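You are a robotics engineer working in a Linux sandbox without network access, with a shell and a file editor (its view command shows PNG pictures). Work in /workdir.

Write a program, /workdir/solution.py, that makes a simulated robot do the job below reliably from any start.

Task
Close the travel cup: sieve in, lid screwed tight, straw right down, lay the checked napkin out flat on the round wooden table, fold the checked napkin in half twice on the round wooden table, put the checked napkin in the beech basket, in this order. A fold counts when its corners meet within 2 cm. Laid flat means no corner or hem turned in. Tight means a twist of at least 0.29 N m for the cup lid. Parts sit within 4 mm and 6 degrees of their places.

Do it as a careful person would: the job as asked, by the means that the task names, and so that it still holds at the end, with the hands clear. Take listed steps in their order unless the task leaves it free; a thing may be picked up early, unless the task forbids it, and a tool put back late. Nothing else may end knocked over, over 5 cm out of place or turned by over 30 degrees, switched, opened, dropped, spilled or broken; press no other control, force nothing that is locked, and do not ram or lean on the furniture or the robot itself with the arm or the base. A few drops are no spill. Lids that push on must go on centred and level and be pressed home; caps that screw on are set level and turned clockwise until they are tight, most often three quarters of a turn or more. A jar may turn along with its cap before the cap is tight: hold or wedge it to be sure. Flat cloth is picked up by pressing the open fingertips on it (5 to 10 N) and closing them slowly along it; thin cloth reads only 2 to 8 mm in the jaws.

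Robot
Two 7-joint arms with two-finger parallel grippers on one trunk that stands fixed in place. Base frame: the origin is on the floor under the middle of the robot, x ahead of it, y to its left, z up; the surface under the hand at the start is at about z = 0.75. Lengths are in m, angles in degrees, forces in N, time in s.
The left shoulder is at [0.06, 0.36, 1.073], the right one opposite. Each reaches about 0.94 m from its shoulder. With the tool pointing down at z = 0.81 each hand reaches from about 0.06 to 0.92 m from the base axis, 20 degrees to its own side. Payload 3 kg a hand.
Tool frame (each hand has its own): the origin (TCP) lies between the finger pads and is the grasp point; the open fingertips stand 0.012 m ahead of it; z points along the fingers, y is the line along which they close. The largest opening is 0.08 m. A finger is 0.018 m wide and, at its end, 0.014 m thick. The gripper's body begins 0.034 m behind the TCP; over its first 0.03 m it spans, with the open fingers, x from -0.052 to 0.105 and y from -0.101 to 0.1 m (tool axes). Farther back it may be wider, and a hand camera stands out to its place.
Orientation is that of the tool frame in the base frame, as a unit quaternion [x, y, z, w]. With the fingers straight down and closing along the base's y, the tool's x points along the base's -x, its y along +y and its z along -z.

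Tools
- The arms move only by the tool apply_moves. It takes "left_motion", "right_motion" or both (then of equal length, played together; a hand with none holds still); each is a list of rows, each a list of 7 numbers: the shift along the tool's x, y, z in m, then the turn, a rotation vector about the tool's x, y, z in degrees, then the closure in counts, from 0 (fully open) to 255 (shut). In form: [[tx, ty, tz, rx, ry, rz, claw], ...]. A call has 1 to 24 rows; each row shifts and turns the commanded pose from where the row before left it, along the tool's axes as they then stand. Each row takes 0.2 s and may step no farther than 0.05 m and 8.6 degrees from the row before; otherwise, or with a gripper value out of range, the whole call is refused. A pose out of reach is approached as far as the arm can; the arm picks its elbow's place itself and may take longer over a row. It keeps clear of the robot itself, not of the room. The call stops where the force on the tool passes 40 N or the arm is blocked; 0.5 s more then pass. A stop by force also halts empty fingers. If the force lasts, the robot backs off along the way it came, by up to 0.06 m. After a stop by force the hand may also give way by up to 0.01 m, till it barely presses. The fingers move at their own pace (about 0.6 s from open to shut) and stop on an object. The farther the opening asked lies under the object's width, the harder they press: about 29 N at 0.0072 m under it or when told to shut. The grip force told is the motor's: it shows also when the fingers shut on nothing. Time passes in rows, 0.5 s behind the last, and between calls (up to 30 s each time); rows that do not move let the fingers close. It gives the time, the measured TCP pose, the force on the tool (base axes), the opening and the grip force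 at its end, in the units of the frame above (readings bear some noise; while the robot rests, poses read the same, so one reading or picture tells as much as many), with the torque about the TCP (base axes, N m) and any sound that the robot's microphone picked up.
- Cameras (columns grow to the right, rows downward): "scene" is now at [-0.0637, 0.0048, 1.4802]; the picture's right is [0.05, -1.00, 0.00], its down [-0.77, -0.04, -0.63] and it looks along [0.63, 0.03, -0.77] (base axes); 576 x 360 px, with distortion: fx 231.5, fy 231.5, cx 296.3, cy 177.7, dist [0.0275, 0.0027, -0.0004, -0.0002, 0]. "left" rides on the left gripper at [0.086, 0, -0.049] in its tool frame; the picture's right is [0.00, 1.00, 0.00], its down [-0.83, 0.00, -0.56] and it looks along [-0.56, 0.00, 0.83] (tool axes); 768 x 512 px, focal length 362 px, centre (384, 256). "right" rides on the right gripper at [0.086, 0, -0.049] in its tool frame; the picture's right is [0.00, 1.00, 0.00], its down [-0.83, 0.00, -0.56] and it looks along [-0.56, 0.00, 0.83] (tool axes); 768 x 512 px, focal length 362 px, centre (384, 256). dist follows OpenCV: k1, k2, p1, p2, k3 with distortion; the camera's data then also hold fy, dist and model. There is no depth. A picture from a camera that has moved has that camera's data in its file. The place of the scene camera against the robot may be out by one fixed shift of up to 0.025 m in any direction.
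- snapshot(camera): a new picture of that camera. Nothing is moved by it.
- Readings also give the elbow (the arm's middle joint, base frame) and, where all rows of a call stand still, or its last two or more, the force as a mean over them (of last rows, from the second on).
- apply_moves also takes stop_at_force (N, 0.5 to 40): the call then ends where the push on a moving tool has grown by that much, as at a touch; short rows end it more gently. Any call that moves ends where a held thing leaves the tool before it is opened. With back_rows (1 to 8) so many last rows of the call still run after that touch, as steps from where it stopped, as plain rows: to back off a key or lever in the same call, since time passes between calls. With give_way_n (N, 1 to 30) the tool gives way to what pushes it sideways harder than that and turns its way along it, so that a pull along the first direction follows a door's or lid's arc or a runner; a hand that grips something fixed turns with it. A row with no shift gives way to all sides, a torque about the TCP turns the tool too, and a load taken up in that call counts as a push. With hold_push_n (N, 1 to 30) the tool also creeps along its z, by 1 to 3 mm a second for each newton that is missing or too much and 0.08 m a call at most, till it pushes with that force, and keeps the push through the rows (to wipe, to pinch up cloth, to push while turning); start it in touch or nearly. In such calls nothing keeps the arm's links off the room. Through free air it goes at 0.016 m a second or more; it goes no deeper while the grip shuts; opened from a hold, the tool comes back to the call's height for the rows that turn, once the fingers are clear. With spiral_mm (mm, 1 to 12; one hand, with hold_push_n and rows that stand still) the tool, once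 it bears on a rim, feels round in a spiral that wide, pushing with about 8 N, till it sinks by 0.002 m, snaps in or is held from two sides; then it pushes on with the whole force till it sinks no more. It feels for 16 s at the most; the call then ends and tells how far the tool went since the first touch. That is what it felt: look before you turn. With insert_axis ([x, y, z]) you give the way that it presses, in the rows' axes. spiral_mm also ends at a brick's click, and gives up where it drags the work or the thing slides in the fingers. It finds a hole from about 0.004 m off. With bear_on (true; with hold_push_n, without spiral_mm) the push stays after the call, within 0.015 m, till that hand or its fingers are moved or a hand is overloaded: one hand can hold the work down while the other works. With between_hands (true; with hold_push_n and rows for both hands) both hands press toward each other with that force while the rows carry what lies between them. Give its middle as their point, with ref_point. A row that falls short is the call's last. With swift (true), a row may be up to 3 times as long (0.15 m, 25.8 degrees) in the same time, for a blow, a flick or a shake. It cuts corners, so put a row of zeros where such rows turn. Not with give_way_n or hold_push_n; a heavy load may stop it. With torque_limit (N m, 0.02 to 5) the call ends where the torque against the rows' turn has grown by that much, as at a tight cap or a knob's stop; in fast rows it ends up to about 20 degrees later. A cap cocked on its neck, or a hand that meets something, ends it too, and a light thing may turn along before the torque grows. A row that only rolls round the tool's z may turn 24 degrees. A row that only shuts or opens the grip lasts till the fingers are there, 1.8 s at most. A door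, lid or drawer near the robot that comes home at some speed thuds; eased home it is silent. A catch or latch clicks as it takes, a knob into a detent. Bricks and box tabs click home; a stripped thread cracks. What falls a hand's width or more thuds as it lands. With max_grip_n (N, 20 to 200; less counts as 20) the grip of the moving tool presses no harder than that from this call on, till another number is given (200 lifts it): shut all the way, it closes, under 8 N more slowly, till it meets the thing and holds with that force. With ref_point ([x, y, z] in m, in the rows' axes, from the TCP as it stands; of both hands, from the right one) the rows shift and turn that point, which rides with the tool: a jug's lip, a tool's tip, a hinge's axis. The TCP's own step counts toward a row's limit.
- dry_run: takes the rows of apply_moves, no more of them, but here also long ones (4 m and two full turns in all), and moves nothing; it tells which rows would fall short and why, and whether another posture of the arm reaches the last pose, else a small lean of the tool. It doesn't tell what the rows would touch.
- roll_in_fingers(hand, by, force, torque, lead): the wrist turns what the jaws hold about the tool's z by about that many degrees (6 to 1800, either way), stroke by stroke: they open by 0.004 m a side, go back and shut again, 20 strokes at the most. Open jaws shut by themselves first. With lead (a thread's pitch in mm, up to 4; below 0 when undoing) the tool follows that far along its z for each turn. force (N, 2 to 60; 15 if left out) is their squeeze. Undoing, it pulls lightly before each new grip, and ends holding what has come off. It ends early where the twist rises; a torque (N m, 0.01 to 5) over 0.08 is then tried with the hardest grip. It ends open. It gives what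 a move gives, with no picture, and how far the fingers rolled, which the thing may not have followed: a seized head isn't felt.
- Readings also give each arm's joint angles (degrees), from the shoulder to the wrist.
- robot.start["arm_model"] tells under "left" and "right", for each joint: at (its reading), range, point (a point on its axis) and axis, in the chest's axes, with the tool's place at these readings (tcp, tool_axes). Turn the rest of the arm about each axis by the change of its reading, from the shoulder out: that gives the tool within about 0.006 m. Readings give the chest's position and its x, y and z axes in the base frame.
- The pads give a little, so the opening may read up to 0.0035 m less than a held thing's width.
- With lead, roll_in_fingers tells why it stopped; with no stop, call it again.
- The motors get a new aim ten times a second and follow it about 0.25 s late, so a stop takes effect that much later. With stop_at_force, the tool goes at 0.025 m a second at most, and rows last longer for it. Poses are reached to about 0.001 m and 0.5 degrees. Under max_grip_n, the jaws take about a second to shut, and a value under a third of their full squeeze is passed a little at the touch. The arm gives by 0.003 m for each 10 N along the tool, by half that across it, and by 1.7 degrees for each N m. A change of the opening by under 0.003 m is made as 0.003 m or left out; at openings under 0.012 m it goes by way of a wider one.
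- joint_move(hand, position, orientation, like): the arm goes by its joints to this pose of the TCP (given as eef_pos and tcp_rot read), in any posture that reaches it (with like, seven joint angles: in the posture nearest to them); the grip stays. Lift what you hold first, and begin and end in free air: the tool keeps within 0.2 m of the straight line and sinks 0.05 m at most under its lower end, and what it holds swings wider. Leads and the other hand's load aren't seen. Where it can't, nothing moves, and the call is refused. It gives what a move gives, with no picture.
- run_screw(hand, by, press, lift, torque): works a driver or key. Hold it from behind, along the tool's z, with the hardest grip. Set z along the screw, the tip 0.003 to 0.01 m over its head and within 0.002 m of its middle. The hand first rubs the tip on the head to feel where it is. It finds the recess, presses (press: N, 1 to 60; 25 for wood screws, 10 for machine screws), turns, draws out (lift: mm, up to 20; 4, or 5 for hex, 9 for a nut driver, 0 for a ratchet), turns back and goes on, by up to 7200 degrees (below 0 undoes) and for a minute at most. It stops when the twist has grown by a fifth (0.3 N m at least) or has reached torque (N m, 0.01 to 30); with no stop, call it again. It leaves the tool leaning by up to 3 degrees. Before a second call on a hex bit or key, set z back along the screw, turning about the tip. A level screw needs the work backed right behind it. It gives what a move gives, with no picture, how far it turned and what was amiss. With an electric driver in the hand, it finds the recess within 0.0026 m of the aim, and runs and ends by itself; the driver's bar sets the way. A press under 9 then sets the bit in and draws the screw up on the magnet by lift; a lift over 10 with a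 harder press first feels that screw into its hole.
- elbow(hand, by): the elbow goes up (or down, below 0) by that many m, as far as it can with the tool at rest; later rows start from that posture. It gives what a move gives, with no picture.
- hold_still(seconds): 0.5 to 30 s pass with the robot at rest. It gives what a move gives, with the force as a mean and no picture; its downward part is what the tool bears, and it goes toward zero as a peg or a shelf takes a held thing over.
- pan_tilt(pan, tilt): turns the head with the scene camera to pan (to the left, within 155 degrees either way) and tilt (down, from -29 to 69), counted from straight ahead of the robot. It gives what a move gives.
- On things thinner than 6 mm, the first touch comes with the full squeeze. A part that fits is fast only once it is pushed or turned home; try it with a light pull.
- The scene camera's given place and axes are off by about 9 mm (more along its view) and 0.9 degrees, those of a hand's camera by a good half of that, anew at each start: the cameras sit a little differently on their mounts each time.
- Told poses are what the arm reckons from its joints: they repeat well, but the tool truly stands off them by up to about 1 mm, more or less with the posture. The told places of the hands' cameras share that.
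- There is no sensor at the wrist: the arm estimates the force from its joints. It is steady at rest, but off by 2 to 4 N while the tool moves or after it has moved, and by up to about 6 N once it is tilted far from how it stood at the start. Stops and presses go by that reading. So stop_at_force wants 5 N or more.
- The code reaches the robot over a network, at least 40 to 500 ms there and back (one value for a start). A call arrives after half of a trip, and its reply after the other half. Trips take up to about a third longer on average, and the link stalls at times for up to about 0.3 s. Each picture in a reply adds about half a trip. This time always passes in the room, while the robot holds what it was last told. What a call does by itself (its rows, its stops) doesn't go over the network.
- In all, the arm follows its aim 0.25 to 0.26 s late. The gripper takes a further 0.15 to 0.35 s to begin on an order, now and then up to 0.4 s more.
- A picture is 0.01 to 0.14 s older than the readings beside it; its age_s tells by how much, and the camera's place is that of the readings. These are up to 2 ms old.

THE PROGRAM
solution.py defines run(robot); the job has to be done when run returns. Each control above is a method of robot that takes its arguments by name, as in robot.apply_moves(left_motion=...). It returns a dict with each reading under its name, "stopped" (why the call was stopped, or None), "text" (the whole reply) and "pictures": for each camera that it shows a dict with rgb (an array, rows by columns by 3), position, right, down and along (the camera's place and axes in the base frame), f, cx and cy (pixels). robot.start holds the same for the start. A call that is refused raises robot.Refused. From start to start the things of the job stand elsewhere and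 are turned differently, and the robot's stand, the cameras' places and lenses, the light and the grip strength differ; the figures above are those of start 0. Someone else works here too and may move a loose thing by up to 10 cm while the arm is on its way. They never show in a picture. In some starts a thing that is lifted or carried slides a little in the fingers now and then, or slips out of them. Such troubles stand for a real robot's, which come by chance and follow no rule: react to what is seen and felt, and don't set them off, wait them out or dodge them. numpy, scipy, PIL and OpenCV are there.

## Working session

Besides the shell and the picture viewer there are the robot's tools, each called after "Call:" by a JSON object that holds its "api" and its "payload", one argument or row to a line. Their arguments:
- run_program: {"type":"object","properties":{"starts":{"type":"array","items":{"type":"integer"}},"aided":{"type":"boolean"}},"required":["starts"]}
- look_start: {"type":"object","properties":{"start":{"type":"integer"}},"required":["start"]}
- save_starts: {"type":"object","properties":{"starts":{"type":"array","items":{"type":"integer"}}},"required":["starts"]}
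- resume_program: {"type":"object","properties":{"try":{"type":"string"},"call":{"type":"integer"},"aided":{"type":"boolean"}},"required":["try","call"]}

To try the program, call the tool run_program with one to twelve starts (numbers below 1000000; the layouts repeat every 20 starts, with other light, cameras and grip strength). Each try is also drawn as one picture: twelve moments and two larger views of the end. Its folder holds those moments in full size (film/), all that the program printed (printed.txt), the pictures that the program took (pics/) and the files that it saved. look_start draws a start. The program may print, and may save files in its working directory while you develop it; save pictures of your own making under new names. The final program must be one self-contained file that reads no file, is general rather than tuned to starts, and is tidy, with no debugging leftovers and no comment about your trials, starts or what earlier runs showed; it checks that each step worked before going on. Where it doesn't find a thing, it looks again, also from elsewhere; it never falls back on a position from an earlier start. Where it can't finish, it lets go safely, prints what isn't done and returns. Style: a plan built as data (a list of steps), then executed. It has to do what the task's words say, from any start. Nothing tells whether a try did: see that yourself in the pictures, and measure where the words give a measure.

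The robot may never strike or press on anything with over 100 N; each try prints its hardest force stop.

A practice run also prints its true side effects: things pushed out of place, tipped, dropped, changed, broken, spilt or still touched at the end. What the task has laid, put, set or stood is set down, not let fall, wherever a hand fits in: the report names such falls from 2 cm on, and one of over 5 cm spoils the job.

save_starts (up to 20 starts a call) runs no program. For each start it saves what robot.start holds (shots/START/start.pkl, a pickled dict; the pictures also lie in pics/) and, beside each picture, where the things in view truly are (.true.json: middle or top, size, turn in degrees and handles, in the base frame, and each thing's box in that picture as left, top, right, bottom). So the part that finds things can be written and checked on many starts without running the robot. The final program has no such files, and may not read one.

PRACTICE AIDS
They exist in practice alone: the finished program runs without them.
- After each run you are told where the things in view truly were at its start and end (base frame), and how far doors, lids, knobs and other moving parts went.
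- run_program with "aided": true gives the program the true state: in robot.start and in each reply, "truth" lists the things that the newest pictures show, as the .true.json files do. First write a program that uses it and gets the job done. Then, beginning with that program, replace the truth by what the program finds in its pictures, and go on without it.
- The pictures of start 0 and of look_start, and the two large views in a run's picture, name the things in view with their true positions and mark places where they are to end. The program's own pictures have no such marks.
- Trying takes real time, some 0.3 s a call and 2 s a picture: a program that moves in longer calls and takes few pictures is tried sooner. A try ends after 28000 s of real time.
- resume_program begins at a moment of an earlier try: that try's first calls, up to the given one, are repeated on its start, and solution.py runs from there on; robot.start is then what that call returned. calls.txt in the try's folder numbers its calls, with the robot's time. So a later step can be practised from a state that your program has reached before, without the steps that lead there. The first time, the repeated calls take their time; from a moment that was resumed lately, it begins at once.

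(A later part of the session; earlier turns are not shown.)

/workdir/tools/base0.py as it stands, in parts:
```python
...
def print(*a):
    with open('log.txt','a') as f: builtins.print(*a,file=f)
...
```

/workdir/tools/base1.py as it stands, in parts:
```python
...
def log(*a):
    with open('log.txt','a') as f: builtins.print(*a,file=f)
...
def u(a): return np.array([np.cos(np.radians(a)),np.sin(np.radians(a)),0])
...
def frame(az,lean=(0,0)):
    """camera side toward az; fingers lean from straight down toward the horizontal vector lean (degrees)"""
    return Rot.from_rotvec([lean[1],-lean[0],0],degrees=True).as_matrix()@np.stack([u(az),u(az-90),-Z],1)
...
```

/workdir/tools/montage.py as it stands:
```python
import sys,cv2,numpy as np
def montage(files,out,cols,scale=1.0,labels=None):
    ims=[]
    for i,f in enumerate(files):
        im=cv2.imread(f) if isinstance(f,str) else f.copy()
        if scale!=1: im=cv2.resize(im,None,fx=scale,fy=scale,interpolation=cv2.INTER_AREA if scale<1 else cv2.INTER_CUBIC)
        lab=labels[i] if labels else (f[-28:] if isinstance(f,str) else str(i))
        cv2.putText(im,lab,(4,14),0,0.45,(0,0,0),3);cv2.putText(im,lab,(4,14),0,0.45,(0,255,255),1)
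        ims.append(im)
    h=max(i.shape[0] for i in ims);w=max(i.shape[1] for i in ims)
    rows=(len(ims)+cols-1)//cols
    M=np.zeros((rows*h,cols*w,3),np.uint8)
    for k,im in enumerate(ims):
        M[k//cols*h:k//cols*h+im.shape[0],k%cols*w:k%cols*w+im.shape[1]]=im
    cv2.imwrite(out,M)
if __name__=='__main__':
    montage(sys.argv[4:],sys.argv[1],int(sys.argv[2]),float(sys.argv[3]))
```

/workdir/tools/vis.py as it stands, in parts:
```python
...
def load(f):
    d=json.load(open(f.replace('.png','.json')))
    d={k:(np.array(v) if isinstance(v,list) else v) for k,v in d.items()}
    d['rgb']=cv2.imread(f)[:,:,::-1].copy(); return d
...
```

Call:
{"api": "run_program", "payload": {
  "starts": [0,2,3,6],
  "aided": true
}}

```text
start 0: the program crashed; ended at 44 s after 37 calls; force stops 0; side effects: none; picture: runs/008_start0/film.png
truly, at the start (base frame, m): travel cup middle [0.611, -0.141, 0.814], turned -90.0 degrees; pip sieve middle [0.708, -0.143, 0.773], turned -90.0 degrees; drinking straw middle [0.711, -0.056, 0.849], turned -90.0 degrees; cup lid middle [0.611, -0.054, 0.774], turned -90.0 degrees; checked napkin middle [0.548, -0.379, 0.767], its own corners [[0.65, -0.32, 0.752], [0.642, -0.41, 0.751], [0.563, -0.534, 0.751], [0.457, -0.339, 0.752]], 32% lying open; round wooden table top [0.833, -0.381, 0.75], turned -90.0 degrees; beech basket inside top [0.651, -0.656, 0.755], turned -90.0 degrees; cup tray middle [0.656, -0.101, 0.772], turned -90.0 degrees
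truly, at the end (base frame, m): travel cup middle [0.611, -0.141, 0.814], turned -90.0 degrees; pip sieve middle [0.611, -0.14, 0.869], turned -84.0 degrees; drinking straw middle [0.711, -0.056, 0.849], turned -90.0 degrees; cup lid middle [0.663, -0.065, 0.774], turned -88.0 degrees; checked napkin middle [0.548, -0.379, 0.767], its own corners [[0.65, -0.32, 0.752], [0.642, -0.41, 0.751], [0.563, -0.534, 0.751], [0.457, -0.339, 0.752]], 32% lying open; round wooden table top [0.833, -0.381, 0.75], turned -90.0 degrees; beech basket inside top [0.651, -0.656, 0.755], turned -90.0 degrees; cup tray middle [0.656, -0.101, 0.772], turned -90.0 degrees; blue striped towel middle [0.405, 0.299, 0.619], its own corners [[0.295, 0.35, 0.601], [0.328, 0.234, 0.601], [0.49, 0.3, 0.638], [0.519, 0.356, 0.603]], 25% lying open
Traceback (most recent call last):
  File "solution.py", line 101, in run
    go(dict(w=0),max_grip_n=200); go(dict(z=0.95)); assert b.last[H+'_width']>0.05
                                                           ^^^^^^^^^^^^^^^^^^^^^^^
AssertionError

start 2: the program crashed; ended at 46 s after 38 calls; force stops 0; side effects: none; picture: runs/008_start2/film.png
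truly, at the start (base frame, m): travel cup middle [0.611, -0.141, 0.814], turned -90.0 degrees; pip sieve middle [0.708, -0.143, 0.773], turned -90.0 degrees; drinking straw middle [0.711, -0.056, 0.849], turned -90.0 degrees; cup lid middle [0.611, -0.054, 0.774], turned -90.0 degrees; checked napkin middle [0.548, -0.379, 0.767], its own corners [[0.65, -0.32, 0.752], [0.642, -0.41, 0.751], [0.563, -0.534, 0.751], [0.457, -0.339, 0.752]], 32% lying open; round wooden table top [0.833, -0.381, 0.75], turned -90.0 degrees; beech basket inside top [0.651, -0.656, 0.755], turned -90.0 degrees; cup tray middle [0.656, -0.101, 0.772], turned -90.0 degrees
truly, at the end (base frame, m): travel cup middle [0.611, -0.141, 0.814], turned -90.0 degrees; pip sieve middle [0.611, -0.142, 0.869], turned -90.0 degrees; drinking straw middle [0.711, -0.056, 0.849], turned -90.0 degrees; cup lid middle [0.608, -0.057, 0.774], turned -91.0 degrees; checked napkin middle [0.548, -0.379, 0.767], its own corners [[0.65, -0.32, 0.752], [0.642, -0.41, 0.751], [0.563, -0.534, 0.751], [0.457, -0.339, 0.752]], 32% lying open; round wooden table top [0.833, -0.381, 0.75], turned -90.0 degrees; beech basket inside top [0.651, -0.656, 0.755], turned -90.0 degrees; cup tray middle [0.656, -0.101, 0.772], turned -90.0 degrees; blue striped towel middle [0.405, 0.299, 0.619], its own corners [[0.295, 0.35, 0.601], [0.328, 0.234, 0.601], [0.49, 0.3, 0.638], [0.519, 0.356, 0.603]], 25% lying open
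Traceback (most recent call last):
  File "solution.py", line 101, in run
    go(dict(w=0),max_grip_n=200); go(dict(z=0.95)); assert b.last[H+'_width']>0.05
                                                           ^^^^^^^^^^^^^^^^^^^^^^^
AssertionError

start 3: the program ran to its end; ended at 193 s after 115 calls; force stops 0; side effects: none; picture: runs/008_start3/film.png
truly, at the start (base frame, m): travel cup middle [0.611, -0.141, 0.814], turned -90.0 degrees; pip sieve middle [0.708, -0.143, 0.773], turned -90.0 degrees; drinking straw middle [0.711, -0.056, 0.849], turned -90.0 degrees; cup lid middle [0.611, -0.054, 0.774], turned -90.0 degrees; checked napkin middle [0.548, -0.379, 0.767], its own corners [[0.65, -0.32, 0.752], [0.642, -0.41, 0.751], [0.563, -0.534, 0.751], [0.457, -0.339, 0.752]], 32% lying open; round wooden table top [0.833, -0.381, 0.75], turned -90.0 degrees; beech basket inside top [0.651, -0.656, 0.755], turned -90.0 degrees; cup tray middle [0.656, -0.101, 0.772], turned -90.0 degrees
truly, at the end (base frame, m): travel cup middle [0.611, -0.139, 0.814], turned -26.0 degrees; pip sieve middle [0.611, -0.138, 0.869], turned -25.0 degrees; drinking straw middle [0.61, -0.139, 0.853], turned -89.0 degrees; cup lid middle [0.611, -0.139, 0.883], turned -99.0 degrees; checked napkin middle [0.548, -0.379, 0.767], its own corners [[0.65, -0.32, 0.752], [0.642, -0.41, 0.751], [0.563, -0.534, 0.751], [0.457, -0.339, 0.752]], 32% lying open; round wooden table top [0.833, -0.381, 0.75], turned -90.0 degrees; beech basket inside top [0.651, -0.656, 0.755], turned -90.0 degrees; cup tray middle [0.656, -0.1, 0.772], turned -90.0 degrees; blue striped towel middle [0.405, 0.299, 0.619], its own corners [[0.295, 0.35, 0.601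], [0.328, 0.234, 0.601], [0.49, 0.3, 0.638], [0.519, 0.356, 0.603]], 25% lying open

start 6: the program ran to its end; ended at 151 s after 100 calls; force stops 0; side effects: none; picture: runs/008_start6/film.png
truly, at the start (base frame, m): travel cup middle [0.611, -0.141, 0.814], turned -90.0 degrees; pip sieve middle [0.708, -0.143, 0.773], turned -90.0 degrees; drinking straw middle [0.711, -0.056, 0.849], turned -90.0 degrees; cup lid middle [0.611, -0.054, 0.774], turned -90.0 degrees; checked napkin middle [0.548, -0.379, 0.767], its own corners [[0.65, -0.32, 0.752], [0.642, -0.41, 0.751], [0.563, -0.534, 0.751], [0.457, -0.339, 0.752]], 32% lying open; round wooden table top [0.833, -0.381, 0.75], turned -90.0 degrees; beech basket inside top [0.651, -0.656, 0.755], turned -90.0 degrees; cup tray middle [0.656, -0.101, 0.772], turned -90.0 degrees
truly, at the end (base frame, m): travel cup middle [0.613, -0.138, 0.814], turned -81.0 degrees; pip sieve middle [0.685, -0.123, 0.773], turned -112.0 degrees; drinking straw middle [0.613, -0.139, 0.853], turned -89.0 degrees; cup lid middle [0.613, -0.138, 0.883], turned -164.0 degrees; checked napkin middle [0.548, -0.379, 0.767], its own corners [[0.65, -0.32, 0.752], [0.642, -0.41, 0.751], [0.563, -0.534, 0.751], [0.457, -0.339, 0.752]], 32% lying open; round wooden table top [0.833, -0.381, 0.75], turned -90.0 degrees; beech basket inside top [0.651, -0.656, 0.755], turned -90.0 degrees; cup tray middle [0.657, -0.101, 0.772], turned -90.0 degrees; blue striped towel middle [0.405, 0.299, 0.619], its own corners [[0.295, 0.35, 0.601], [0.328, 0.234, 0.601], [0.49, 0.3, 0.638], [0.518, 0.356, 0.603]], 25% lying open
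```

```bash
cd /workdir && cat > tools/sh.py <<'EOF'
import sys,re
prev={}
for l in open(sys.argv[1]):
    l=l.rstrip()
    if l.startswith('TRUTH'):
        d={re.match('[a-z]+',t).group():t for t in l.split()[1:]}
        ch=[t for k,t in d.items() if prev.get(k)!=t]; prev.update(d)
        if ch: print('  *',' '.join(ch))
        continue
    if len(sys.argv)<3: l=re.sub(r' q=\[[^]]*\]','',l)
    l=re.sub(r'stopped in row (\d+)[^:]*: ',r'row\1:',l).replace('the force on the tool changed by as much as was asked','touch').replace('the torque','torque')
    print(l[:330])
EOF
python3 tools/sh.py runs/008_start3/log.txt | sed -n 5,200p
```

```text
t=11.0 r [0.6384,-0.1085,1.0249] az=260 err=[0.0,0.7,0.0][0.0,0.3,-0.4] F=[1.7,-1.8,-0.4] T=-0.16 w=0.08 g=0.0
t=14.3 r [0.6156,-0.0832,1.0236] az=325 err=[0.0,-0.3,0.5][-0.2,0.1,0.1] F=[1.9,-1.3,-1.1] T=0.03 w=0.08 g=0.1
t=17.1 r [0.7077,-0.1432,0.9282] az=325 err=[-0.3,-0.2,-1.8][-0.2,-0.1,-0.1] F=[1.8,-0.3,-0.3] T=-0.02 w=0.069 g=0.1
t=18.1 r [0.7077,-0.1428,0.931] az=325 err=[-0.3,0.2,1.0][0.3,-0.1,-0.1] F=[0.4,-0.5,1.1] T=-0.08 w=0.069 g=0.0
t=19.1 r [0.7088,-0.1429,0.93] az=325 err=[0.8,0.1,0.0][-0.2,-0.1,0.0] F=[0.2,-1.7,-1.1] T=-0.1 w=0.069 g=0.1
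t=21.0 r [0.7078,-0.1428,0.8296] az=325 err=[-0.2,0.2,-0.4][-0.2,0.1,-0.0] F=[0.8,0.5,0.8] T=-0.05 w=0.069 g=0.1
t=23.3 r [0.7075,-0.1425,0.7939] az=325 err=[-0.5,0.5,0.4][0.0,0.0,0.0] F=[-0.4,-1.4,1.8] T=0.1 w=0.069 g=0.1
t=26.2 r [0.7075,-0.1424,0.7942] az=325 err=[0.0,0.1,0.3][0.0,0.1,-0.1] F=[-0.5,-1.3,1.9] T=0.11 w=0.0452 g=21.2
t=27.8 r [0.7079,-0.1442,0.9395] az=325 err=[0.4,-1.8,-0.5][0.0,-0.1,0.1] F=[0.2,-0.1,-0.3] T=0.0 w=0.0452 g=20.6
  * sieve[708,-145,919]t0y-90
off [ 0.0001 -0.0008 -0.0205]
t=29.8 r [0.6111,-0.1414,0.9396] az=325 err=[0.1,-0.4,-0.4][0.0,0.0,0.0] F=[0.4,1.7,-0.4] T=-0.11 w=0.0452 g=20.5
  * sieve[612,-142,919]t0y-90
t=31.3 r [0.6112,-0.1391,0.921] az=325 err=[0.3,1.1,1.0][0.0,0.2,-0.2] F=[0.8,0.4,0.5] T=0.06 w=0.0452 g=20.5
t=32.3 r [0.6115,-0.1405,0.9192] az=325 err=[0.6,-0.3,-0.8][0.0,0.1,0.4] F=[0.6,0.2,-0.1] T=0.02 w=0.0452 g=20.6
t=33.3 r [0.6101,-0.1404,0.9202] az=325 err=[-0.8,-0.2,0.2][0.0,-0.4,-0.1] F=[2.0,0.7,-0.9] T=-0.01 w=0.0452 g=20.3
t=35.7 r [0.6102,-0.1402,0.8904] az=325 err=[0.1,0.2,20.4][0.1,-0.0,-0.0] F=[1.1,-0.3,3.5] T=0.0 w=0.045 g=20.9 row5:touch; the commanded pose now l
t=37.1 r [0.6103,-0.1403,0.8904] az=325 err=[0.1,-0.1,0.0][-0.1,0.0,0.0] F=[1.4,-0.4,2.9] T=0.0 w=0.0701 g=0.0
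t=38.3 r [0.6102,-0.1403,0.9691] az=325 err=[-0.1,0.0,-0.9][0.0,0.1,0.1] F=[1.1,0.6,-0.4] T=0.07 w=0.0701 g=0.0
  * sieve[611,-141,869]t0y-90
t=41.6 r [0.6101,-0.1398,0.9695] az=128 err=[-0.1,0.5,0.4][0.0,-0.1,0.2] F=[1.4,-0.6,0.3] T=0.0 w=0.0781 g=0.0
t=43.0 r [0.6108,-0.055,0.9494] az=128 err=[-0.2,-1.0,-0.6][-0.1,0.0,-0.5] F=[0.8,-2.1,0.7] T=-0.04 w=0.0781 g=0.2
t=44.1 r [0.6108,-0.0539,0.9509] az=128 err=[-0.2,0.1,0.9][0.0,0.1,0.1] F=[-0.4,-1.6,-1.8] T=-0.14 w=0.0781 g=0.0
t=45.1 r [0.6108,-0.054,0.9496] az=128 err=[-0.2,0.0,-0.4][0.0,0.1,0.1] F=[0.6,-0.9,-0.4] T=-0.05 w=0.0781 g=0.0
t=47.0 r [0.6112,-0.0535,0.8606] az=128 err=[0.2,0.5,0.6][0.0,0.1,0.1] F=[0.8,-0.7,0.9] T=-0.04 w=0.0781 g=0.1
t=48.0 r [0.6113,-0.0543,0.8591] az=128 err=[0.3,-0.3,-0.9][0.0,0.1,0.1] F=[1.8,-0.5,0.9] T=0.1 w=0.0781 g=0.0
t=49.1 r [0.611,-0.0532,0.8602] az=128 err=[0.0,0.8,0.2][0.0,0.1,0.1] F=[1.4,-0.8,-1.1] T=0.02 w=0.0781 g=0.0
t=53.3 r [0.6099,-0.055,0.7757] az=128 err=[-1.1,-1.0,-0.3][0.0,0.0,0.0] F=[-0.8,-0.3,0.8] T=-0.14 w=0.0781 g=0.1
t=55.2 r [0.6102,-0.0548,0.776] az=128 err=[0.3,0.2,0.3][0.0,-0.0,-0.4] F=[-0.2,-1.0,1.5] T=-0.13 w=0.0602 g=34.7
t=57.1 r [0.61,-0.0549,0.9503] az=128 err=[-0.2,-0.1,0.3][0.1,-0.2,0.1] F=[1.4,0.5,-0.6] T=-0.18 w=0.0602 g=35.1
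t=62.4 r [0.6113,-0.1409,0.95] az=299 err=[0.3,0.1,0.0][-0.6,0.1,-0.0] F=[0.1,0.5,-0.5] T=0.06 w=0.0602 g=35.0
  * lid[612,-142,948]t1y81
  * lid[611,-142,948]t1y81
off [ 0.0007 -0.0011 -0.002 ]
t=64.3 r [0.6103,-0.1391,0.9197] az=300 err=[0.0,0.8,-0.3][0.6,0.1,0.2] F=[0.5,-1.6,-1.0] T=-0.06 w=0.0602 g=35.1
t=65.4 r [0.6104,-0.1414,0.9197] az=300 err=[0.1,-1.5,-0.3][-0.1,-0.4,-0.2] F=[0.6,-0.1,1.5] T=-0.03 w=0.0602 g=34.3
t=66.4 r [0.6109,-0.1393,0.9208] az=300 err=[0.6,0.6,0.8][0.1,0.4,-0.1] F=[0.0,-1.1,0.1] T=-0.14 w=0.0602 g=34.9
  * lid[611,-140,918]t1y82
t=69.3 r [0.6106,-0.1399,0.8883] az=300 err=[-0.3,-0.6,18.3][-0.1,-0.0,-0.0] F=[1.2,-0.7,0.2] T=0.06 w=0.0602 g=34.7 row5:touch; the commanded pose now l
  * sieve[611,-140,870]t0y-90 lid[611,-141,886]t0y82
t=73.0 r [0.6111,-0.1387,0.8876] az=264 err=[0.5,1.2,-0.7][-0.1,-0.0,0.4] F=[0.1,-3.0,8.0] T=0.04 w=0.0602 g=34.5
  * cup[611,-140,814]t0y-99 sieve[611,-139,869]t0y-99 lid[611,-139,885]t0y46
t=77.1 r [0.6115,-0.1386,0.8871] az=228 err=[0.4,0.1,-0.5][0.2,0.0,-0.3] F=[2.0,-2.7,9.8] T=0.0 w=0.0602 g=35.7
  * cup[611,-140,814]t0y-101 sieve[611,-139,869]t0y-100 lid[611,-139,885]t0y10
t=81.3 r [0.6115,-0.1386,0.8865] az=192 err=[0.0,0.0,-0.6][-0.1,-0.0,-0.1] F=[1.0,-1.4,9.5] T=0.01 w=0.0602 g=35.2
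  * cup[611,-139,814]t0y-103 sieve[611,-139,869]t0y-103 lid[611,-139,885]t0y-26
t=85.1 r [0.6112,-0.139,0.8862] az=156 err=[-0.3,-0.4,-0.3][-0.3,0.1,-0.0] F=[0.1,-1.5,9.8] T=0.02 w=0.0602 g=34.6
  * cup[611,-139,814]t0y-106 sieve[610,-139,869]t0y-106 lid[611,-139,884]t0y-62
t=88.8 r [0.6113,-0.1389,0.8858] az=120 err=[0.1,0.1,-0.4][0.4,-0.1,-0.1] F=[0.8,-2.8,8.4] T=0.2 w=0.0602 g=34.7
  * cup[611,-139,814]t0y-110 sieve[611,-138,869]t0y-109 lid[611,-139,884]t0y-98
t=90.9 r [0.6111,-0.1385,0.8859] az=120 err=[-0.2,0.4,0.1][-0.1,-0.0,-0.0] F=[-0.2,-2.2,-0.1] T=0.13 w=0.08 g=0.1
t=93.7 r [0.6104,-0.1386,0.881] az=300 err=[-0.7,-0.1,-4.9][0.3,0.0,0.3] F=[1.2,-0.9,-0.6] T=-0.15 w=0.08 g=0.1
t=95.6 r [0.6106,-0.1388,0.881] az=300 err=[0.2,-0.2,0.0][-0.4,-0.1,0.1] F=[1.0,-0.7,-0.4] T=-0.1 w=0.0604 g=35.1
t=99.2 r [0.6114,-0.1391,0.8804] az=264 err=[0.8,-0.3,-0.6][0.2,-0.4,-0.1] F=[-2.1,0.4,8.7] T=0.07 w=0.0604 g=34.7
  * cup[612,-139,814]t0y-113 sieve[611,-139,869]t0y-113 lid[611,-139,884]t0y-134
t=102.9 r [0.6114,-0.1392,0.88] az=228 err=[0.0,-0.1,-0.4][-0.1,0.1,0.2] F=[-1.1,-1.1,7.2] T=0.03 w=0.0604 g=35.0
  * cup[612,-139,814]t0y-115 sieve[611,-140,869]t0y-115 lid[611,-139,883]t0y-170
t=106.7 r [0.6116,-0.1393,0.8796] az=192 err=[0.2,-0.1,-0.4][-0.2,0.3,0.0] F=[1.2,-1.8,11.3] T=0.15 w=0.0604 g=34.8
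  * cup[612,-140,814]t0y-135 sieve[611,-140,869]t0y-134 lid[612,-140,883]t0y154
t=110.4 r [0.6112,-0.1389,0.8795] az=156 err=[-0.4,0.4,-0.1][-0.1,0.2,-0.2] F=[-0.5,-2.1,7.6] T=0.09 w=0.0604 g=35.0
  * cup[612,-140,814]t0y-170 sieve[611,-139,869]t0y-170 lid[612,-140,883]t0y118
t=114.2 r [0.612,-0.1395,0.8795] az=120 err=[0.8,-0.6,0.0][0.1,0.3,-0.1] F=[1.0,-1.4,9.5] T=0.06 w=0.0604 g=35.0
  * cup[613,-140,814]t0y154 sieve[612,-140,869]t0y154 lid[612,-140,883]t0y82
t=116.5 r [0.6118,-0.14,0.8797] az=120 err=[-0.2,-0.5,0.2][-0.2,-0.1,0.1] F=[0.3,-1.2,-0.9] T=0.06 w=0.0794 g=0.0
t=119.3 r [0.6106,-0.1391,0.874] az=300 err=[-1.2,0.9,-5.7][0.3,0.0,0.0] F=[-0.2,0.1,1.2] T=0.03 w=0.0794 g=0.0
t=121.3 r [0.6108,-0.139,0.874] az=300 err=[0.2,0.1,0.0][0.0,-0.2,-0.0] F=[0.6,-1.4,-1.1] T=0.05 w=0.0604 g=35.1
t=124.5 r [0.6119,-0.1398,0.8736] az=264 err=[1.1,-0.8,-0.4][0.1,-0.0,0.1] F=[2.9,-1.9,8.6] T=-0.04 w=0.0604 g=34.7
  * cup[612,-142,814]t0y118 sieve[611,-142,869]t0y119 lid[612,-142,883]t0y46
t=128.2 r [0.6117,-0.1388,0.8736] az=228 err=[-0.2,1.0,0.0][-0.2,-0.3,-0.1] F=[0.5,-1.9,11.5] T=0.12 w=0.0604 g=35.3
  * cup[610,-141,814]t0y82 sieve[610,-140,869]t0y83 lid[610,-141,883]t0y10
t=131.9 r [0.6118,-0.1388,0.8736] az=192 err=[0.1,0.0,0.0][0.2,0.2,0.1] F=[0.0,-1.2,8.1] T=0.02 w=0.0604 g=34.8
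  * cup[610,-140,814]t0y46 sieve[610,-139,869]t0y47 lid[610,-140,883]t0y-26
t=136.0 r [0.6115,-0.1391,0.8735] az=156 err=[-0.3,-0.3,-0.1][-0.1,0.1,-0.1] F=[0.5,0.7,10.6] T=0.15 w=0.0604 g=34.7
  * cup[610,-139,814]t0y10 sieve[610,-138,869]t0y11 straw[712,-56,849]t0y-90 lid[610,-139,883]t0y-62 tray[656,-100,772]t0y-90
t=139.7 r [0.6116,-0.1399,0.8732] az=120 err=[0.1,-0.8,-0.3][-0.1,-0.0,-0.1] F=[1.0,-2.1,10.0] T=-0.02 w=0.0604 g=34.6
  * cup[611,-138,814]t0y-26 sieve[611,-138,869]t0y-25 lid[611,-138,883]t0y-98
t=142.0 r [0.6113,-0.1399,0.8732] az=120 err=[-0.3,0.0,0.0][-0.1,-0.1,0.1] F=[1.2,-1.1,1.6] T=-0.07 w=0.08 g=0.0
t=144.7 r [0.6105,-0.1393,0.8692] az=301 err=[-0.8,0.6,-4.0][0.5,0.1,0.2] F=[0.6,0.1,0.2] T=-0.07 w=0.08 g=0.1
t=146.8 r [0.6106,-0.1393,0.8691] az=300 err=[0.1,0.0,-0.1][-0.4,0.0,-0.0] F=[0.9,0.7,-1.0] T=-0.03 w=0.0604 g=34.9
t=148.2 r [0.6106,-0.1393,0.8691] az=300 err=[0.0,0.0,0.0][0.0,0.0,0.0] F=[0.8,0.9,-1.1] T=-0.02 w=0.08 g=0.1
t=149.8 r [0.6105,-0.1394,0.9998] az=300 err=[-0.1,-0.1,-0.2][0.0,0.0,0.0] F=[0.9,-1.8,1.0] T=-0.02 w=0.08 g=0.1
  * cup[610,-138,814]t0y-26 sieve[610,-139,869]t0y-25 lid[610,-138,883]t0y-99
t=153.8 r [0.7115,-0.0554,0.9999] az=200 err=[0.5,0.6,-0.1][-0.3,0.1,0.1] F=[0.1,-0.6,0.2] T=0.06 w=0.0401 g=0.1
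t=154.9 r [0.7108,-0.0566,0.9999] az=200 err=[-0.2,-0.6,-0.1][0.1,-0.2,-0.3] F=[0.2,-1.4,1.8] T=0.07 w=0.0401 g=0.0
t=155.9 r [0.7108,-0.0557,1.0002] az=200 err=[-0.2,0.3,0.2][0.1,-0.2,-0.2] F=[0.6,-0.4,0.5] T=0.05 w=0.0401 g=0.1
t=157.6 r [0.7123,-0.0555,0.9643] az=200 err=[0.3,0.5,-0.7][0.0,0.1,0.6] F=[1.7,-1.1,-1.0] T=0.08 w=0.0401 g=0.0
t=158.7 r [0.7124,-0.0571,0.9655] az=200 err=[0.4,-1.1,0.5][0.0,0.0,-0.1] F=[1.5,0.3,-1.1] T=0.01 w=0.0401 g=0.0
t=159.7 r [0.7113,-0.0554,0.9649] az=200 err=[-0.7,0.6,-0.1][0.0,0.0,0.0] F=[1.1,-0.5,0.4] T=0.13 w=0.0401 g=0.0
t=162.1 r [0.7116,-0.0549,0.925] az=200 err=[0.3,0.5,0.0][0.0,0.0,0.0] F=[-0.7,0.1,1.6] T=0.06 w=0.0401 g=0.1
t=165.3 r [0.7116,-0.0549,0.9252] az=200 err=[0.0,0.0,0.2][0.0,0.0,0.0] F=[-0.7,0.0,1.4] T=0.1 w=0.0074 g=20.4
t=167.4 r [0.7112,-0.0557,0.9848] az=200 err=[-0.4,-0.8,-0.2][0.0,-0.0,0.1] F=[1.2,-3.1,0.6] T=-0.17 w=0.0074 g=20.5
  * straw[711,-55,909]t0y-90
t=169.4 r [0.7114,-0.0552,1.1005] az=200 err=[0.2,0.5,0.5][-0.1,0.0,-0.0] F=[1.5,-1.3,-1.6] T=0.05 w=0.0074 g=20.4
  * straw[711,-55,1024]t0y-90
off [-0.0004  0.0002 -0.0765]
t=172.3 r [0.6116,-0.1394,1.1] az=200 err=[0.6,1.6,0.0][0.2,0.0,-0.1] F=[1.6,-1.5,0.3] T=-0.02 w=0.0074 g=20.4
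  * straw[611,-140,1024]t0y-90
t=174.5 r [0.6105,-0.1394,1.0854] az=200 err=[0.1,-1.2,0.4][0.0,0.0,0.0] F=[0.8,0.6,0.4] T=0.05 w=0.0074 g=20.6
t=175.5 r [0.6104,-0.1383,1.0846] az=200 err=[0.0,-0.1,-0.4][0.0,0.0,0.0] F=[0.8,0.1,0.3] T=0.01 w=0.0074 g=20.7
  * straw[610,-138,1008]t0y-90
t=183.5 r [0.611,-0.1388,0.9293] az=200 err=[0.6,-0.5,9.3][-0.1,-0.0,0.1] F=[1.7,-0.9,0.0] T=0.13 w=0.0074 g=20.6 row17:touch; the commanded pose now
  * sieve[611,-138,870]t0y-25 straw[610,-139,853]t0y-89 lid[610,-139,883]t0y-99
t=187.8 r [0.612,-0.1384,0.929] az=200 err=[1.0,0.4,-0.3][0.1,0.5,-0.0] F=[0.2,0.3,12.3] T=0.01 w=0.0074 g=20.5
  * cup[611,-139,814]t0y-26 sieve[611,-138,869]t0y-25 straw[611,-139,853]t1y-89 lid[611,-139,883]t0y-99
t=190.8 r [0.612,-0.1383,0.9293] az=200 err=[0.0,0.1,0.3][0.0,0.0,0.0] F=[0.4,0.7,1.1] T=0.01 w=0.0502 g=0.0
t=192.1 r [0.611,-0.1388,0.9936] az=200 err=[-1.0,-0.5,-5.7][-0.1,-0.4,-0.5] F=[1.4,-1.2,-0.8] T=-0.03 w=0.0502 g=0.1
  * straw[610,-139,853]t0y-89
```

```bash
cd /workdir && python3 tools/sh.py runs/008_start0/log.txt | tail -9; echo; python3 tools/sh.py runs/008_start2/log.txt | tail -9; echo;  python3 tools/sh.py runs/008_start6/log.txt | grep -n -B2 -A1 "sieve" | head -30;  python3 tools/sh.py runs/008_start6/log.txt | grep -A22 "az=300" | tail -42 | head -24
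```

```text
t=32.5 r [0.6103,-0.0536,0.9487] az=129 err=[-0.7,0.4,-1.3][0.6,0.0,-0.3] F=[0.1,-1.0,0.8] T=0.05 w=0.0777 g=0.0
t=33.3 r [0.6109,-0.0538,0.9507] az=128 err=[-0.1,0.2,0.7][0.0,-0.1,-0.1] F=[0.2,-0.6,-0.2] T=-0.1 w=0.0777 g=0.1
t=34.1 r [0.6108,-0.0551,0.9496] az=128 err=[-0.2,-1.1,-0.4][0.0,-0.1,-0.1] F=[-0.2,-0.2,-1.0] T=0.01 w=0.0777 g=0.1
t=35.3 r [0.6114,-0.0526,0.8597] az=128 err=[0.4,1.4,-0.3][-0.2,0.1,0.2] F=[0.7,1.0,1.2] T=0.02 w=0.0777 g=0.0
t=36.1 r [0.6106,-0.0546,0.8598] az=128 err=[-0.4,-0.6,-0.2][-0.1,0.2,0.3] F=[-0.8,-0.4,-0.5] T=-0.03 w=0.0777 g=0.0
t=36.8 r [0.611,-0.0536,0.8598] az=128 err=[0.0,0.4,-0.2][0.3,-0.4,-0.3] F=[-1.4,-0.8,0.4] T=-0.05 w=0.0777 g=0.1
t=40.7 r [0.6115,-0.0539,0.7767] az=128 err=[0.5,0.1,0.7][0.0,0.0,0.0] F=[-1.8,0.5,0.5] T=0.04 w=0.0777 g=0.1
t=42.3 r [0.6114,-0.0539,0.7767] az=128 err=[-0.1,0.0,0.0][0.0,0.0,0.0] F=[-1.6,0.5,0.6] T=0.03 w=0.0 g=22.3
t=43.8 r [0.611,-0.0549,0.9505] az=128 err=[-0.4,-1.0,0.5][-0.0,0.3,0.0] F=[-1.2,-0.5,-0.1] T=-0.09 w=0.0 g=22.5

  * sieve[611,-142,869]t0y-90
t=34.7 r [0.6107,-0.1425,0.9701] az=128 err=[0.7,-0.4,-0.6][-0.5,0.2,0.1] F=[0.7,-0.9,1.1] T=-0.13 w=0.079 g=0.0
t=35.9 r [0.6096,-0.0537,0.95] az=128 err=[-1.4,0.3,0.0][0.4,-0.1,0.0] F=[0.2,-0.4,-0.4] T=-0.02 w=0.079 g=0.0
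t=36.7 r [0.6114,-0.0543,0.9498] az=128 err=[0.4,-0.3,-0.2][0.5,-0.1,0.2] F=[0.8,-0.3,0.4] T=-0.18 w=0.079 g=0.2
t=38.0 r [0.6106,-0.0538,0.8604] az=128 err=[-0.4,0.2,0.4][0.0,0.2,-0.2] F=[0.4,-1.0,0.6] T=-0.08 w=0.079 g=0.1
t=38.7 r [0.6113,-0.0538,0.8602] az=128 err=[0.3,0.2,0.2][0.0,0.2,-0.2] F=[1.4,-1.2,-0.1] T=-0.07 w=0.079 g=0.1
t=42.7 r [0.6107,-0.0538,0.7756] az=128 err=[-0.3,0.2,-0.4][0.0,0.0,0.0] F=[-0.4,0.4,1.4] T=-0.05 w=0.079 g=0.2
t=44.8 r [0.6106,-0.0542,0.7755] az=128 err=[-0.1,-0.4,-0.1][-0.5,-0.1,0.3] F=[0.7,0.4,-0.8] T=-0.16 w=0.0605 g=36.3
t=46.1 r [0.6108,-0.0538,0.9005] az=128 err=[0.2,0.4,-49.5][0.2,-0.3,0.3] F=[0.7,-1.0,-0.8] T=-0.15 w=0.0 g=27.9 row4:the held thing left the tool; the commanded pose is now the measured one

1-t=1.0 l [0.45,0.2,1.0491] az=180 err=[0.0,0.0,-0.9][0.0,0.1,0.1] F=[-1.4,1.4,1.5] T=0.01 w=0.08 g=0.1
2-t=3.3 r [0.6348,-0.092,1.0249] az=120 err=[-0.5,-0.1,0.0][-0.1,0.1,0.1] F=[-0.9,-1.7,-0.8] T=0.04 w=0.08 g=0.1
3:  * cup[611,-141,814]t0y-90 sieve[708,-143,773]t0y-90 straw[711,-56,849]t0y-90 lid[611,-54,774]t0y-90 tray[656,-101,772]t0y-90
4-t=6.4 r [0.6885,-0.0916,1.0198] az=190 err=[0.1,-0.1,0.2][0.4,0.0,-0.0] F=[-1.0,-1.6,-0.3] T=-0.02 w=0.08 g=0.0
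--
9-t=17.1 r [0.7085,-0.143,0.8302] az=325 err=[0.5,0.0,0.2][-0.2,0.1,-0.0] F=[-0.6,-0.7,-1.6] T=0.05 w=0.069 g=0.1
10-t=19.2 r [0.7083,-0.1431,0.7933] az=325 err=[0.3,-0.1,-0.2][0.0,0.0,0.0] F=[1.4,-0.7,-1.0] T=0.1 w=0.069 g=0.0
11:  * sieve[699,-114,773]t0y-92
12-t=21.1 r [0.7082,-0.1432,0.7933] az=325 err=[-0.1,-0.1,0.0][0.0,0.0,0.0] F=[1.4,-0.7,-1.0] T=0.08 w=0.0 g=17.4
13-t=22.5 r [0.7078,-0.1434,0.9394] az=325 err=[-0.4,-0.2,-0.6][0.0,-0.0,-0.1] F=[-0.5,-3.0,-1.1] T=0.09 w=0.0 g=17.4
14:  * sieve[683,-123,773]t0y-112
15-off [-0.0248  0.0204 -0.1664]
--
39-  * cup[609,-143,814]t0y-87 lid[609,-143,886]t0y82
40-t=61.6 r [0.6112,-0.1422,0.8868] az=264 err=[1.8,1.2,-1.5][-0.0,0.2,0.2] F=[-4.4,-2.8,27.0] T=0.09 w=0.0605 g=21.9
41:  * cup[611,-142,814]t0y-91 sieve[684,-123,773]t0y-112 lid[612,-142,885]t0y46
42-t=65.0 r [0.6111,-0.1421,0.8863] az=228 err=[-0.1,0.1,-0.5][-0.2,0.5,0.2] F=[-1.4,-0.8,27.2] T=-0.02 w=0.0605 g=21.9
--
54-  * cup[611,-143,814]t0y-97 lid[611,-143,883]t0y-130
55-t=92.3 r [0.6121,-0.1425,0.8684] az=228 err=[0.8,0.1,-0.4][-0.4,0.1,0.1] F=[-3.1,-1.4,26.9] T=0.19 w=0.0606 g=22.0
56:  * cup[612,-143,814]t0y-98 sieve[685,-123,773]t0y-112 lid[612,-143,883]t0y-167
57-t=96.4 r [0.613,-0.1424,0.8683] az=192 err=[0.9,0.1,-0.1][0.5,0.5,-0.1] F=[-0.8,-3.8,29.5] T=0.16 w=0.0606 g=22.1
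t=74.8 r [0.6124,-0.142,0.8854] az=156 err=[0.2,0.1,-0.4][0.2,0.3,-0.3] F=[-0.5,-1.9,26.2] T=0.0 w=0.0605 g=21.9
  * cup[613,-142,814]t0y-94 straw[712,-56,849]t0y-90 lid[613,-142,884]t0y-62
t=78.4 r [0.6123,-0.1419,0.8852] az=120 err=[-0.1,0.1,-0.2][-0.1,-0.1,-0.0] F=[0.9,-1.3,27.8] T=0.14 w=0.0605 g=21.9
  * cup[613,-142,814]t0y-96 lid[613,-143,884]t1y-98
t=80.9 r [0.6127,-0.1421,0.8855] az=120 err=[0.4,-0.2,0.3][-0.2,-0.3,-0.1] F=[0.4,-1.0,-1.8] T=0.05 w=0.08 g=0.1
t=83.3 r [0.6089,-0.143,0.8696] az=301 err=[-3.8,-0.9,-15.9][0.5,-0.3,0.0] F=[2.3,-0.8,0.5] T=0.02 w=0.08 g=0.1
t=85.1 r [0.6088,-0.144,0.8697] az=300 err=[-0.1,-1.0,0.1][-0.4,-0.1,0.1] F=[1.4,-0.4,-1.9] T=0.0 w=0.0606 g=22.3
t=89.0 r [0.6113,-0.1426,0.8688] az=264 err=[2.5,1.4,-0.9][0.2,-0.0,0.1] F=[-4.9,-3.3,28.6] T=0.05 w=0.0606 g=22.3
  * cup[611,-143,814]t0y-97 lid[611,-143,883]t0y-130
t=92.3 r [0.6121,-0.1425,0.8684] az=228 err=[0.8,0.1,-0.4][-0.4,0.1,0.1] F=[-3.1,-1.4,26.9] T=0.19 w=0.0606 g=22.0
  * cup[612,-143,814]t0y-98 sieve[685,-123,773]t0y-112 lid[612,-143,883]t0y-167
t=96.4 r [0.613,-0.1424,0.8683] az=192 err=[0.9,0.1,-0.1][0.5,0.5,-0.1] F=[-0.8,-3.8,29.5] T=0.16 w=0.0606 g=22.1
  * cup[613,-143,814]t0y-120 lid[613,-143,883]t0y158
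t=100.9 r [0.613,-0.1426,0.8683] az=156 err=[0.0,-0.2,0.0][0.1,-0.0,-0.1] F=[0.0,-1.8,27.8] T=0.17 w=0.0606 g=21.6
  * cup[613,-143,814]t0y-156 lid[613,-143,883]t0y122
t=104.9 r [0.6131,-0.143,0.8683] az=120 err=[0.1,-0.4,0.0][-0.2,0.1,0.1] F=[1.5,-2.4,27.6] T=0.12 w=0.0606 g=22.0
  * cup[614,-143,814]t0y168 lid[614,-143,883]t0y86
t=107.4 r [0.614,-0.1432,0.8685] az=120 err=[0.9,-0.2,0.2][-0.2,-0.3,-0.1] F=[-0.3,-0.9,-0.6] T=0.03 w=0.0796 g=0.0
t=109.8 r [0.6129,-0.1406,0.8685] az=300 err=[-1.1,2.6,0.0][0.1,0.4,0.4] F=[3.1,-2.0,28.7] T=0.05 w=0.0796 g=0.1
t=111.8 r [0.614,-0.1408,0.8684] az=300 err=[1.1,-0.2,-0.1][0.0,0.1,0.2] F=[1.7,-1.2,28.9] T=-0.08 w=0.0606 g=21.7
t=114.8 r [0.6141,-0.1417,0.8689] az=284 err=[0.1,-0.9,0.5][20.1,-0.3,-0.2] F=[-0.4,-1.6,2.5] T=0.0 w=0.0606 g=22.3 row6:torque grew by the amount asked; the commanded pose is now the measured one
  * cup[613,-138,814]t0y-81 lid[613,-138,883]t0y-164
t=116.3 r [0.6143,-0.1416,0.869] az=284 err=[0.2,0.1,0.1][0.0,0.1,0.1] F=[-0.8,-1.8,3.5] T=0.0 w=0.0796 g=0.1
t=117.1 r [0.6143,-0.1416,0.869] az=284 err=[0.0,0.0,0.0][0.0,0.0,0.0] F=[-0.9,-1.9,3.4] T=0.0 w=0.0796 g=0.0
```

```bash
cd /workdir
grep -h -o "the commanded pose[^\"]*" runs/00*/calls.txt runs/00*/printed.txt runs/00*/log.txt | cut -c1-200 | sort | uniq -c | sort -rn | head; head -c 1500 runs/008_start3/calls.txt; cat > tools/kin.py <<'EOF'
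import pickle,numpy as np,sys
from scipy.spatial.transform import Rotation as Rot
from scipy.optimize import least_squares
sys.path.insert(0,'/workdir/tools')
from base1 import frame,u
M=pickle.load(open('/workdir/shots/0/start.pkl','rb'))['arm_model']
def fk(h,q):
    m=M[h]; R=np.eye(3); t=np.zeros(3); pts=[]
    for a,p,ax,x in zip(m['at'],m['point'],m['axis'],q):
        pts.append(R@p+t)
        Q=Rot.from_rotvec(np.array(ax)*(x-a),degrees=True).as_matrix(); t=t+R@(p-Q@p); R=R@Q
    return R@m['tcp']+t+[0,0,1.073],R@np.array(m['tool_axes']).T,np.array(pts)+[0,0,1.073]
def ik(h,p,R,q0,wt=0.0002):
    lo,hi=np.array(M[h]['range']).T
    def f(q):
        a,A,_=fk(h,q); return np.r_[a-p,0.2*Rot.from_matrix(A@R.T).as_rotvec(),wt*np.radians(q-q0)]
    r=least_squares(f,np.clip(q0,lo+3,hi-3),bounds=(lo+2,hi-2)); return r.x,np.linalg.norm(r.fun[:6])
EOF
python3 - <<'EOF'
import sys; sys.path.insert(0,'/workdir/tools')
from kin import *
np.set_printoptions(precision=3,suppress=True,linewidth=170)
for O in ((0,0),(.05,.1),(.05,-.05),(-.1,.1),(.1,0)):
  for az in (-10,-30,-50):
    q=np.array(M['left']['at'])
    P=np.array([.611+O[0],-.141+O[1],.815])
    for t in np.linspace(0,1,10):
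        q,e=ik('left',(1-t)*np.array([.5,.2,1.05])+t*(P-0.08*u(az)),frame(az,90*t*u(az)),q)
    q,e=ik('left',P,frame(az,90*u(az)),q)
    pts=fk('left',q)[2]
    print(O,az,np.round(q),round(e,4),'elbow',pts[3],'wrist',pts[4])
EOF
```

```text
      7 the commanded pose now lies on the row's line, as far along as the tool got pics=[]
      6 the commanded pose now l 
      5 the commanded pose is now the measured one pics=[]
      2 the commanded pose now  
      2 the commanded pose is now the measured one 
1 1.5 s apply_moves
2 3.9 s apply_moves
3 4.3 s snapshot
4 7.5 s apply_moves
5 7.8 s snapshot
6 11.0 s apply_moves
7 11.3 s snapshot
8 14.3 s apply_moves
9 14.6 s snapshot
10 17.1 s apply_moves
11 18.1 s apply_moves
12 19.1 s apply_moves
13 19.4 s snapshot
14 21.0 s apply_moves
15 23.3 s apply_moves
16 23.6 s snapshot
17 26.2 s apply_moves
18 27.8 s apply_moves
19 28.1 s snapshot
20 29.8 s apply_moves
21 30.1 s snapshot
22 31.3 s apply_moves
23 32.3 s apply_moves
24 33.3 s apply_moves
25 35.7 s apply_moves
26 37.1 s apply_moves
27 38.3 s apply_moves
28 38.7 s snapshot
29 41.6 s apply_moves
30 43.0 s apply_moves
31 44.1 s apply_moves
32 45.1 s apply_moves
33 45.4 s snapshot
34 47.0 s apply_moves
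35 48.0 s apply_moves
36 49.1 s apply_moves
37 53.3 s apply_moves
38 55.2 s apply_moves
39 57.1 s apply_moves
40 62.4 s apply_moves
41 62.7 s snapshot
42 63.1 s snapshot
43 64.3 s apply_moves
44 65.4 s apply_moves
45 66.4 s apply_moves
46 66.7 s snapshot
47 69.3 s apply_moves
48 69.6 s snapshot
49 73.0 s apply_moves
50 73.3 s snapshot
51 77.1 s apply_moves
52 77.5 s snapshot
53 81.3 s apply_moves
54 81.6 s snapshot
55 85.1 s apply_moves
56 85.4 s snapshot
57 88.8 s apply_moves
58 89.1 s snapshot
59 90.9 s apply_moves
60 93.7 s apply_moves
61 95.6 s apply_moves
62 99.2 s apply_moves
63 99.5 s snapshot
64 102.9 s apply_moves
65 103.3 s snapshot
66 106.7 s apply_moves
67 107.0 s snapshot
68 110.4 s apply_moves
69 110.8 s snapshot
70 114.2 s apply_moves
71 114.5 s snapshot
72 116.5 s apply(0, 0) -10 [ 87.  97. -61.  54. 148. -31. 117.] 0.0549 elbow [0.151 0.056 0.995] wrist [ 0.395 -0.207  0.835]
(0, 0) -30 [-78. -97. 108.  82. 162.   4. 110.] 0.0798 elbow [0.073 0.04  1.009] wrist [ 0.391 -0.15   0.878]
(0, 0) -50 [-126.  -51.  162.  103.  162.   65.   22.] 0.0339 elbow [0.253 0.135 1.209] wrist [0.484 0.021 0.912]
(0.05, 0.1) -10 [-87. -97. 110.  78. 162. -10. 113.] 0.0683 elbow [0.12  0.046 1.006] wrist [ 0.448 -0.116  0.862]
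(0.05, 0.1) -30 [-80. -97. 107.  95. 162.  19. 108.] 0.0918 elbow [0.086 0.04  1.011] wrist [ 0.447 -0.057  0.892]
(0.05, 0.1) -50 [-134.  -50.  162.  108.  162.   72.   20.] 0.0068 elbow [0.282 0.167 1.214] wrist [0.511 0.104 0.901]
(0.05, -0.05) -10 [-108.  -97.  129.   34.  131.  -31.  117.] 0.0566 elbow [0.215 0.087 0.983] wrist [ 0.431 -0.21   0.844]
(0.05, -0.05) -30 [-96. -97. 110.  55. 162.  -4. 103.] 0.0722 elbow [0.168 0.059 1.007] wrist [ 0.444 -0.191  0.882]
(0.05, -0.05) -50 [-127.  -61.  162.   83.  162.   54.   26.] 0.0333 elbow [0.268 0.123 1.159] wrist [ 0.529 -0.036  0.912]
(-0.1, 0.1) -10 [118.  97. -66. 100. 162. -14. 117.] 0.0653 elbow [-0.021  0.052  1.001] wrist [ 0.295 -0.115  0.839]
(-0.1, 0.1) -30 [-53. -97. 111. 115. 162.  12. 117.] 0.0922 elbow [-0.063  0.065  1.005] wrist [ 0.286 -0.061  0.877]
(-0.1, 0.1) -50 [-126.  -39.  162.  133.  162.   83.   14.] 0.029 elbow [0.234 0.165 1.269] wrist [0.389 0.128 0.91 ]
(0.1, 0) -10 [-117.  -97.  137.   30.  121.  -31.  117.] 0.0556 elbow [0.249 0.112 0.975] wrist [ 0.485 -0.173  0.844]
(0.1, 0) -30 [-101.  -97.  109.   57.  162.    2.  102.] 0.0755 elbow [0.194 0.069 1.008] wrist [ 0.498 -0.146  0.885]
(0.1, 0) -50 [-132.  -62.  162.   82.  162.   56.   26.] 0.018 elbow [0.29  0.141 1.15 ] wrist [0.564 0.005 0.904]
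```

```bash
cd /workdir && python3 - <<'EOF'
import sys; sys.path.insert(0,'/workdir/tools')
from kin import *
np.set_printoptions(precision=3,suppress=True,linewidth=170)
for O in ((0,0),(.05,.1),(.05,-.05),(-.1,.1),(.1,0)):
  for az in (10,-10,-30,-70):
    q=np.array(M['left']['at'])
    P=np.array([.611+O[0],-.141+O[1],.815])
    for t in np.linspace(0,1,6): q,e=ik('left',np.array([.5,.2,1.05]),frame(180+(az-180)*t),q)
    for t in np.linspace(0,1,10):
        q,e=ik('left',(1-t)*np.array([.5,.2,1.05])+t*(P-0.08*u(az)),frame(az,90*t*u(az)),q)
    q,e=ik('left',P,frame(az,90*u(az)),q)
    pts=fk('left',q)[2]
    print(O,az,np.round(q),round(e,4),'elbow',pts[3],'wrist',pts[4])
EOF
```

```text
(0, 0) 10 [  57.   60.   -1.   86. -110.   76.  -31.] 0.0 elbow [0.235 0.099 1.162] wrist [ 0.399 -0.132  0.89 ]
(0, 0) -10 [  47.   54.    5.   98. -138.   71.  -22.] 0.0 elbow [0.262 0.134 1.195] wrist [ 0.413 -0.073  0.897]
(0, 0) -30 [  95.   97.  -60.   94.   48.  -31. -137.] 0.0447 elbow [0.103 0.046 0.993] wrist [ 0.433 -0.018  0.791]
(0, 0) -70 [ 162.  -97. -121.   97.  -70.  -25. -207.] 0.0437 elbow [0.375 0.388 0.992] wrist [0.49  0.075 0.785]
(0.05, 0.1) 10 [  48.   54.   -2.   97. -119.   73.  -24.] 0.0 elbow [0.266 0.137 1.193] wrist [ 0.451 -0.042  0.896]
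(0.05, 0.1) -10 [  35.   50.    6.  106. -149.   71.  -16.] 0.0 elbow [0.295 0.183 1.215] wrist [0.461 0.019 0.9  ]
(0.05, 0.1) -30 [  91.   97.  -62.  101.   39.  -31. -126.] 0.0712 elbow [0.127 0.05  0.996] wrist [0.474 0.058 0.812]
(0.05, 0.1) -70 [ 161.  -97. -126.   79. -101.  -31. -172.] 0.0235 elbow [0.373 0.399 0.987] wrist [0.587 0.163 0.757]
(0.05, -0.05) 10 [  58.   72.   -7.   63. -104.   69.  -41.] 0.0 elbow [0.242 0.089 1.093] wrist [ 0.447 -0.17   0.881]
(0.05, -0.05) -10 [  51.   63.   -1.   78. -132.   61.  -27.] 0.0 elbow [0.264 0.114 1.141] wrist [ 0.464 -0.116  0.894]
(0.05, -0.05) -30 [  79.   97.  -54.   68.   52.  -31. -155.] 0.0322 elbow [0.187 0.072 0.987] wrist [ 0.485 -0.068  0.773]
(0.05, -0.05) -70 [ 162.  -97. -116.   93.  -68.  -14. -207.] 0.0901 elbow [0.377 0.385 0.999] wrist [0.523 0.065 0.823]
(-0.1, 0.1) 10 [  50.   45.    9.  118. -114.   89.  -19.] 0.0 elbow [0.23  0.135 1.238] wrist [ 0.302 -0.049  0.898]
(-0.1, 0.1) -10 [  41.   41.   13.  128. -140.   87.  -14.] 0.0 elbow [0.252 0.17  1.257] wrist [0.311 0.015 0.901]
(-0.1, 0.1) -30 [ 119.   97.  -56.  126.   49.  -31. -120.] 0.0637 elbow [-0.032  0.058  0.989] wrist [0.318 0.071 0.812]
(-0.1, 0.1) -70 [ 148.  -97. -128.  114.  -82.  -31. -207.] 0.0238 elbow [0.354 0.47  0.984] wrist [0.422 0.156 0.757]
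(0.1, 0) 10 [  53.   71.   -9.   65. -108.   64.  -38.] 0.0 elbow [0.265 0.107 1.101] wrist [ 0.498 -0.124  0.884]
(0.1, 0) -10 [  45.   63.   -1.   78. -139.   58.  -23.] 0.0 elbow [0.289 0.138 1.142] wrist [ 0.513 -0.071  0.896]
(0.1, 0) -30 [  71.   97.  -55.   66.   44.  -31. -150.] 0.0392 elbow [0.223 0.09  0.988] wrist [ 0.537 -0.022  0.779]
(0.1, 0) -70 [ 162.  -97. -117.   88.  -67.  -15. -207.] 0.0778 elbow [0.377 0.385 0.998] wrist [0.551 0.084 0.817]
```

```bash
cd /workdir && ls runs/008_start3/pics | head -12; cat runs/008_start3/pics/003_right.json; python3 tools/montage.py tmp/m.png 4 0.5 $(for s in 0 2 3 6; do ls runs/008_start$s/pics/00[1-9]_right.png | head -4; done)
```

```text
000_left.json
000_left.png
000_right.json
000_right.png
000_scene.json
000_scene.png
003_right.json
003_right.png
006_right.json
006_right.png
008_right.json
008_right.png
{"position": [0.5923, -0.0177, 1.0739], "right": [0.8662, 0.4998, -0.002], "down": [0.4139, -0.715, 0.5635], "along": [0.2803, -0.4889, -0.8261], "f": 362.5, "cx": 384.0, "cy": 256.0, "age_s": 0.034}
```

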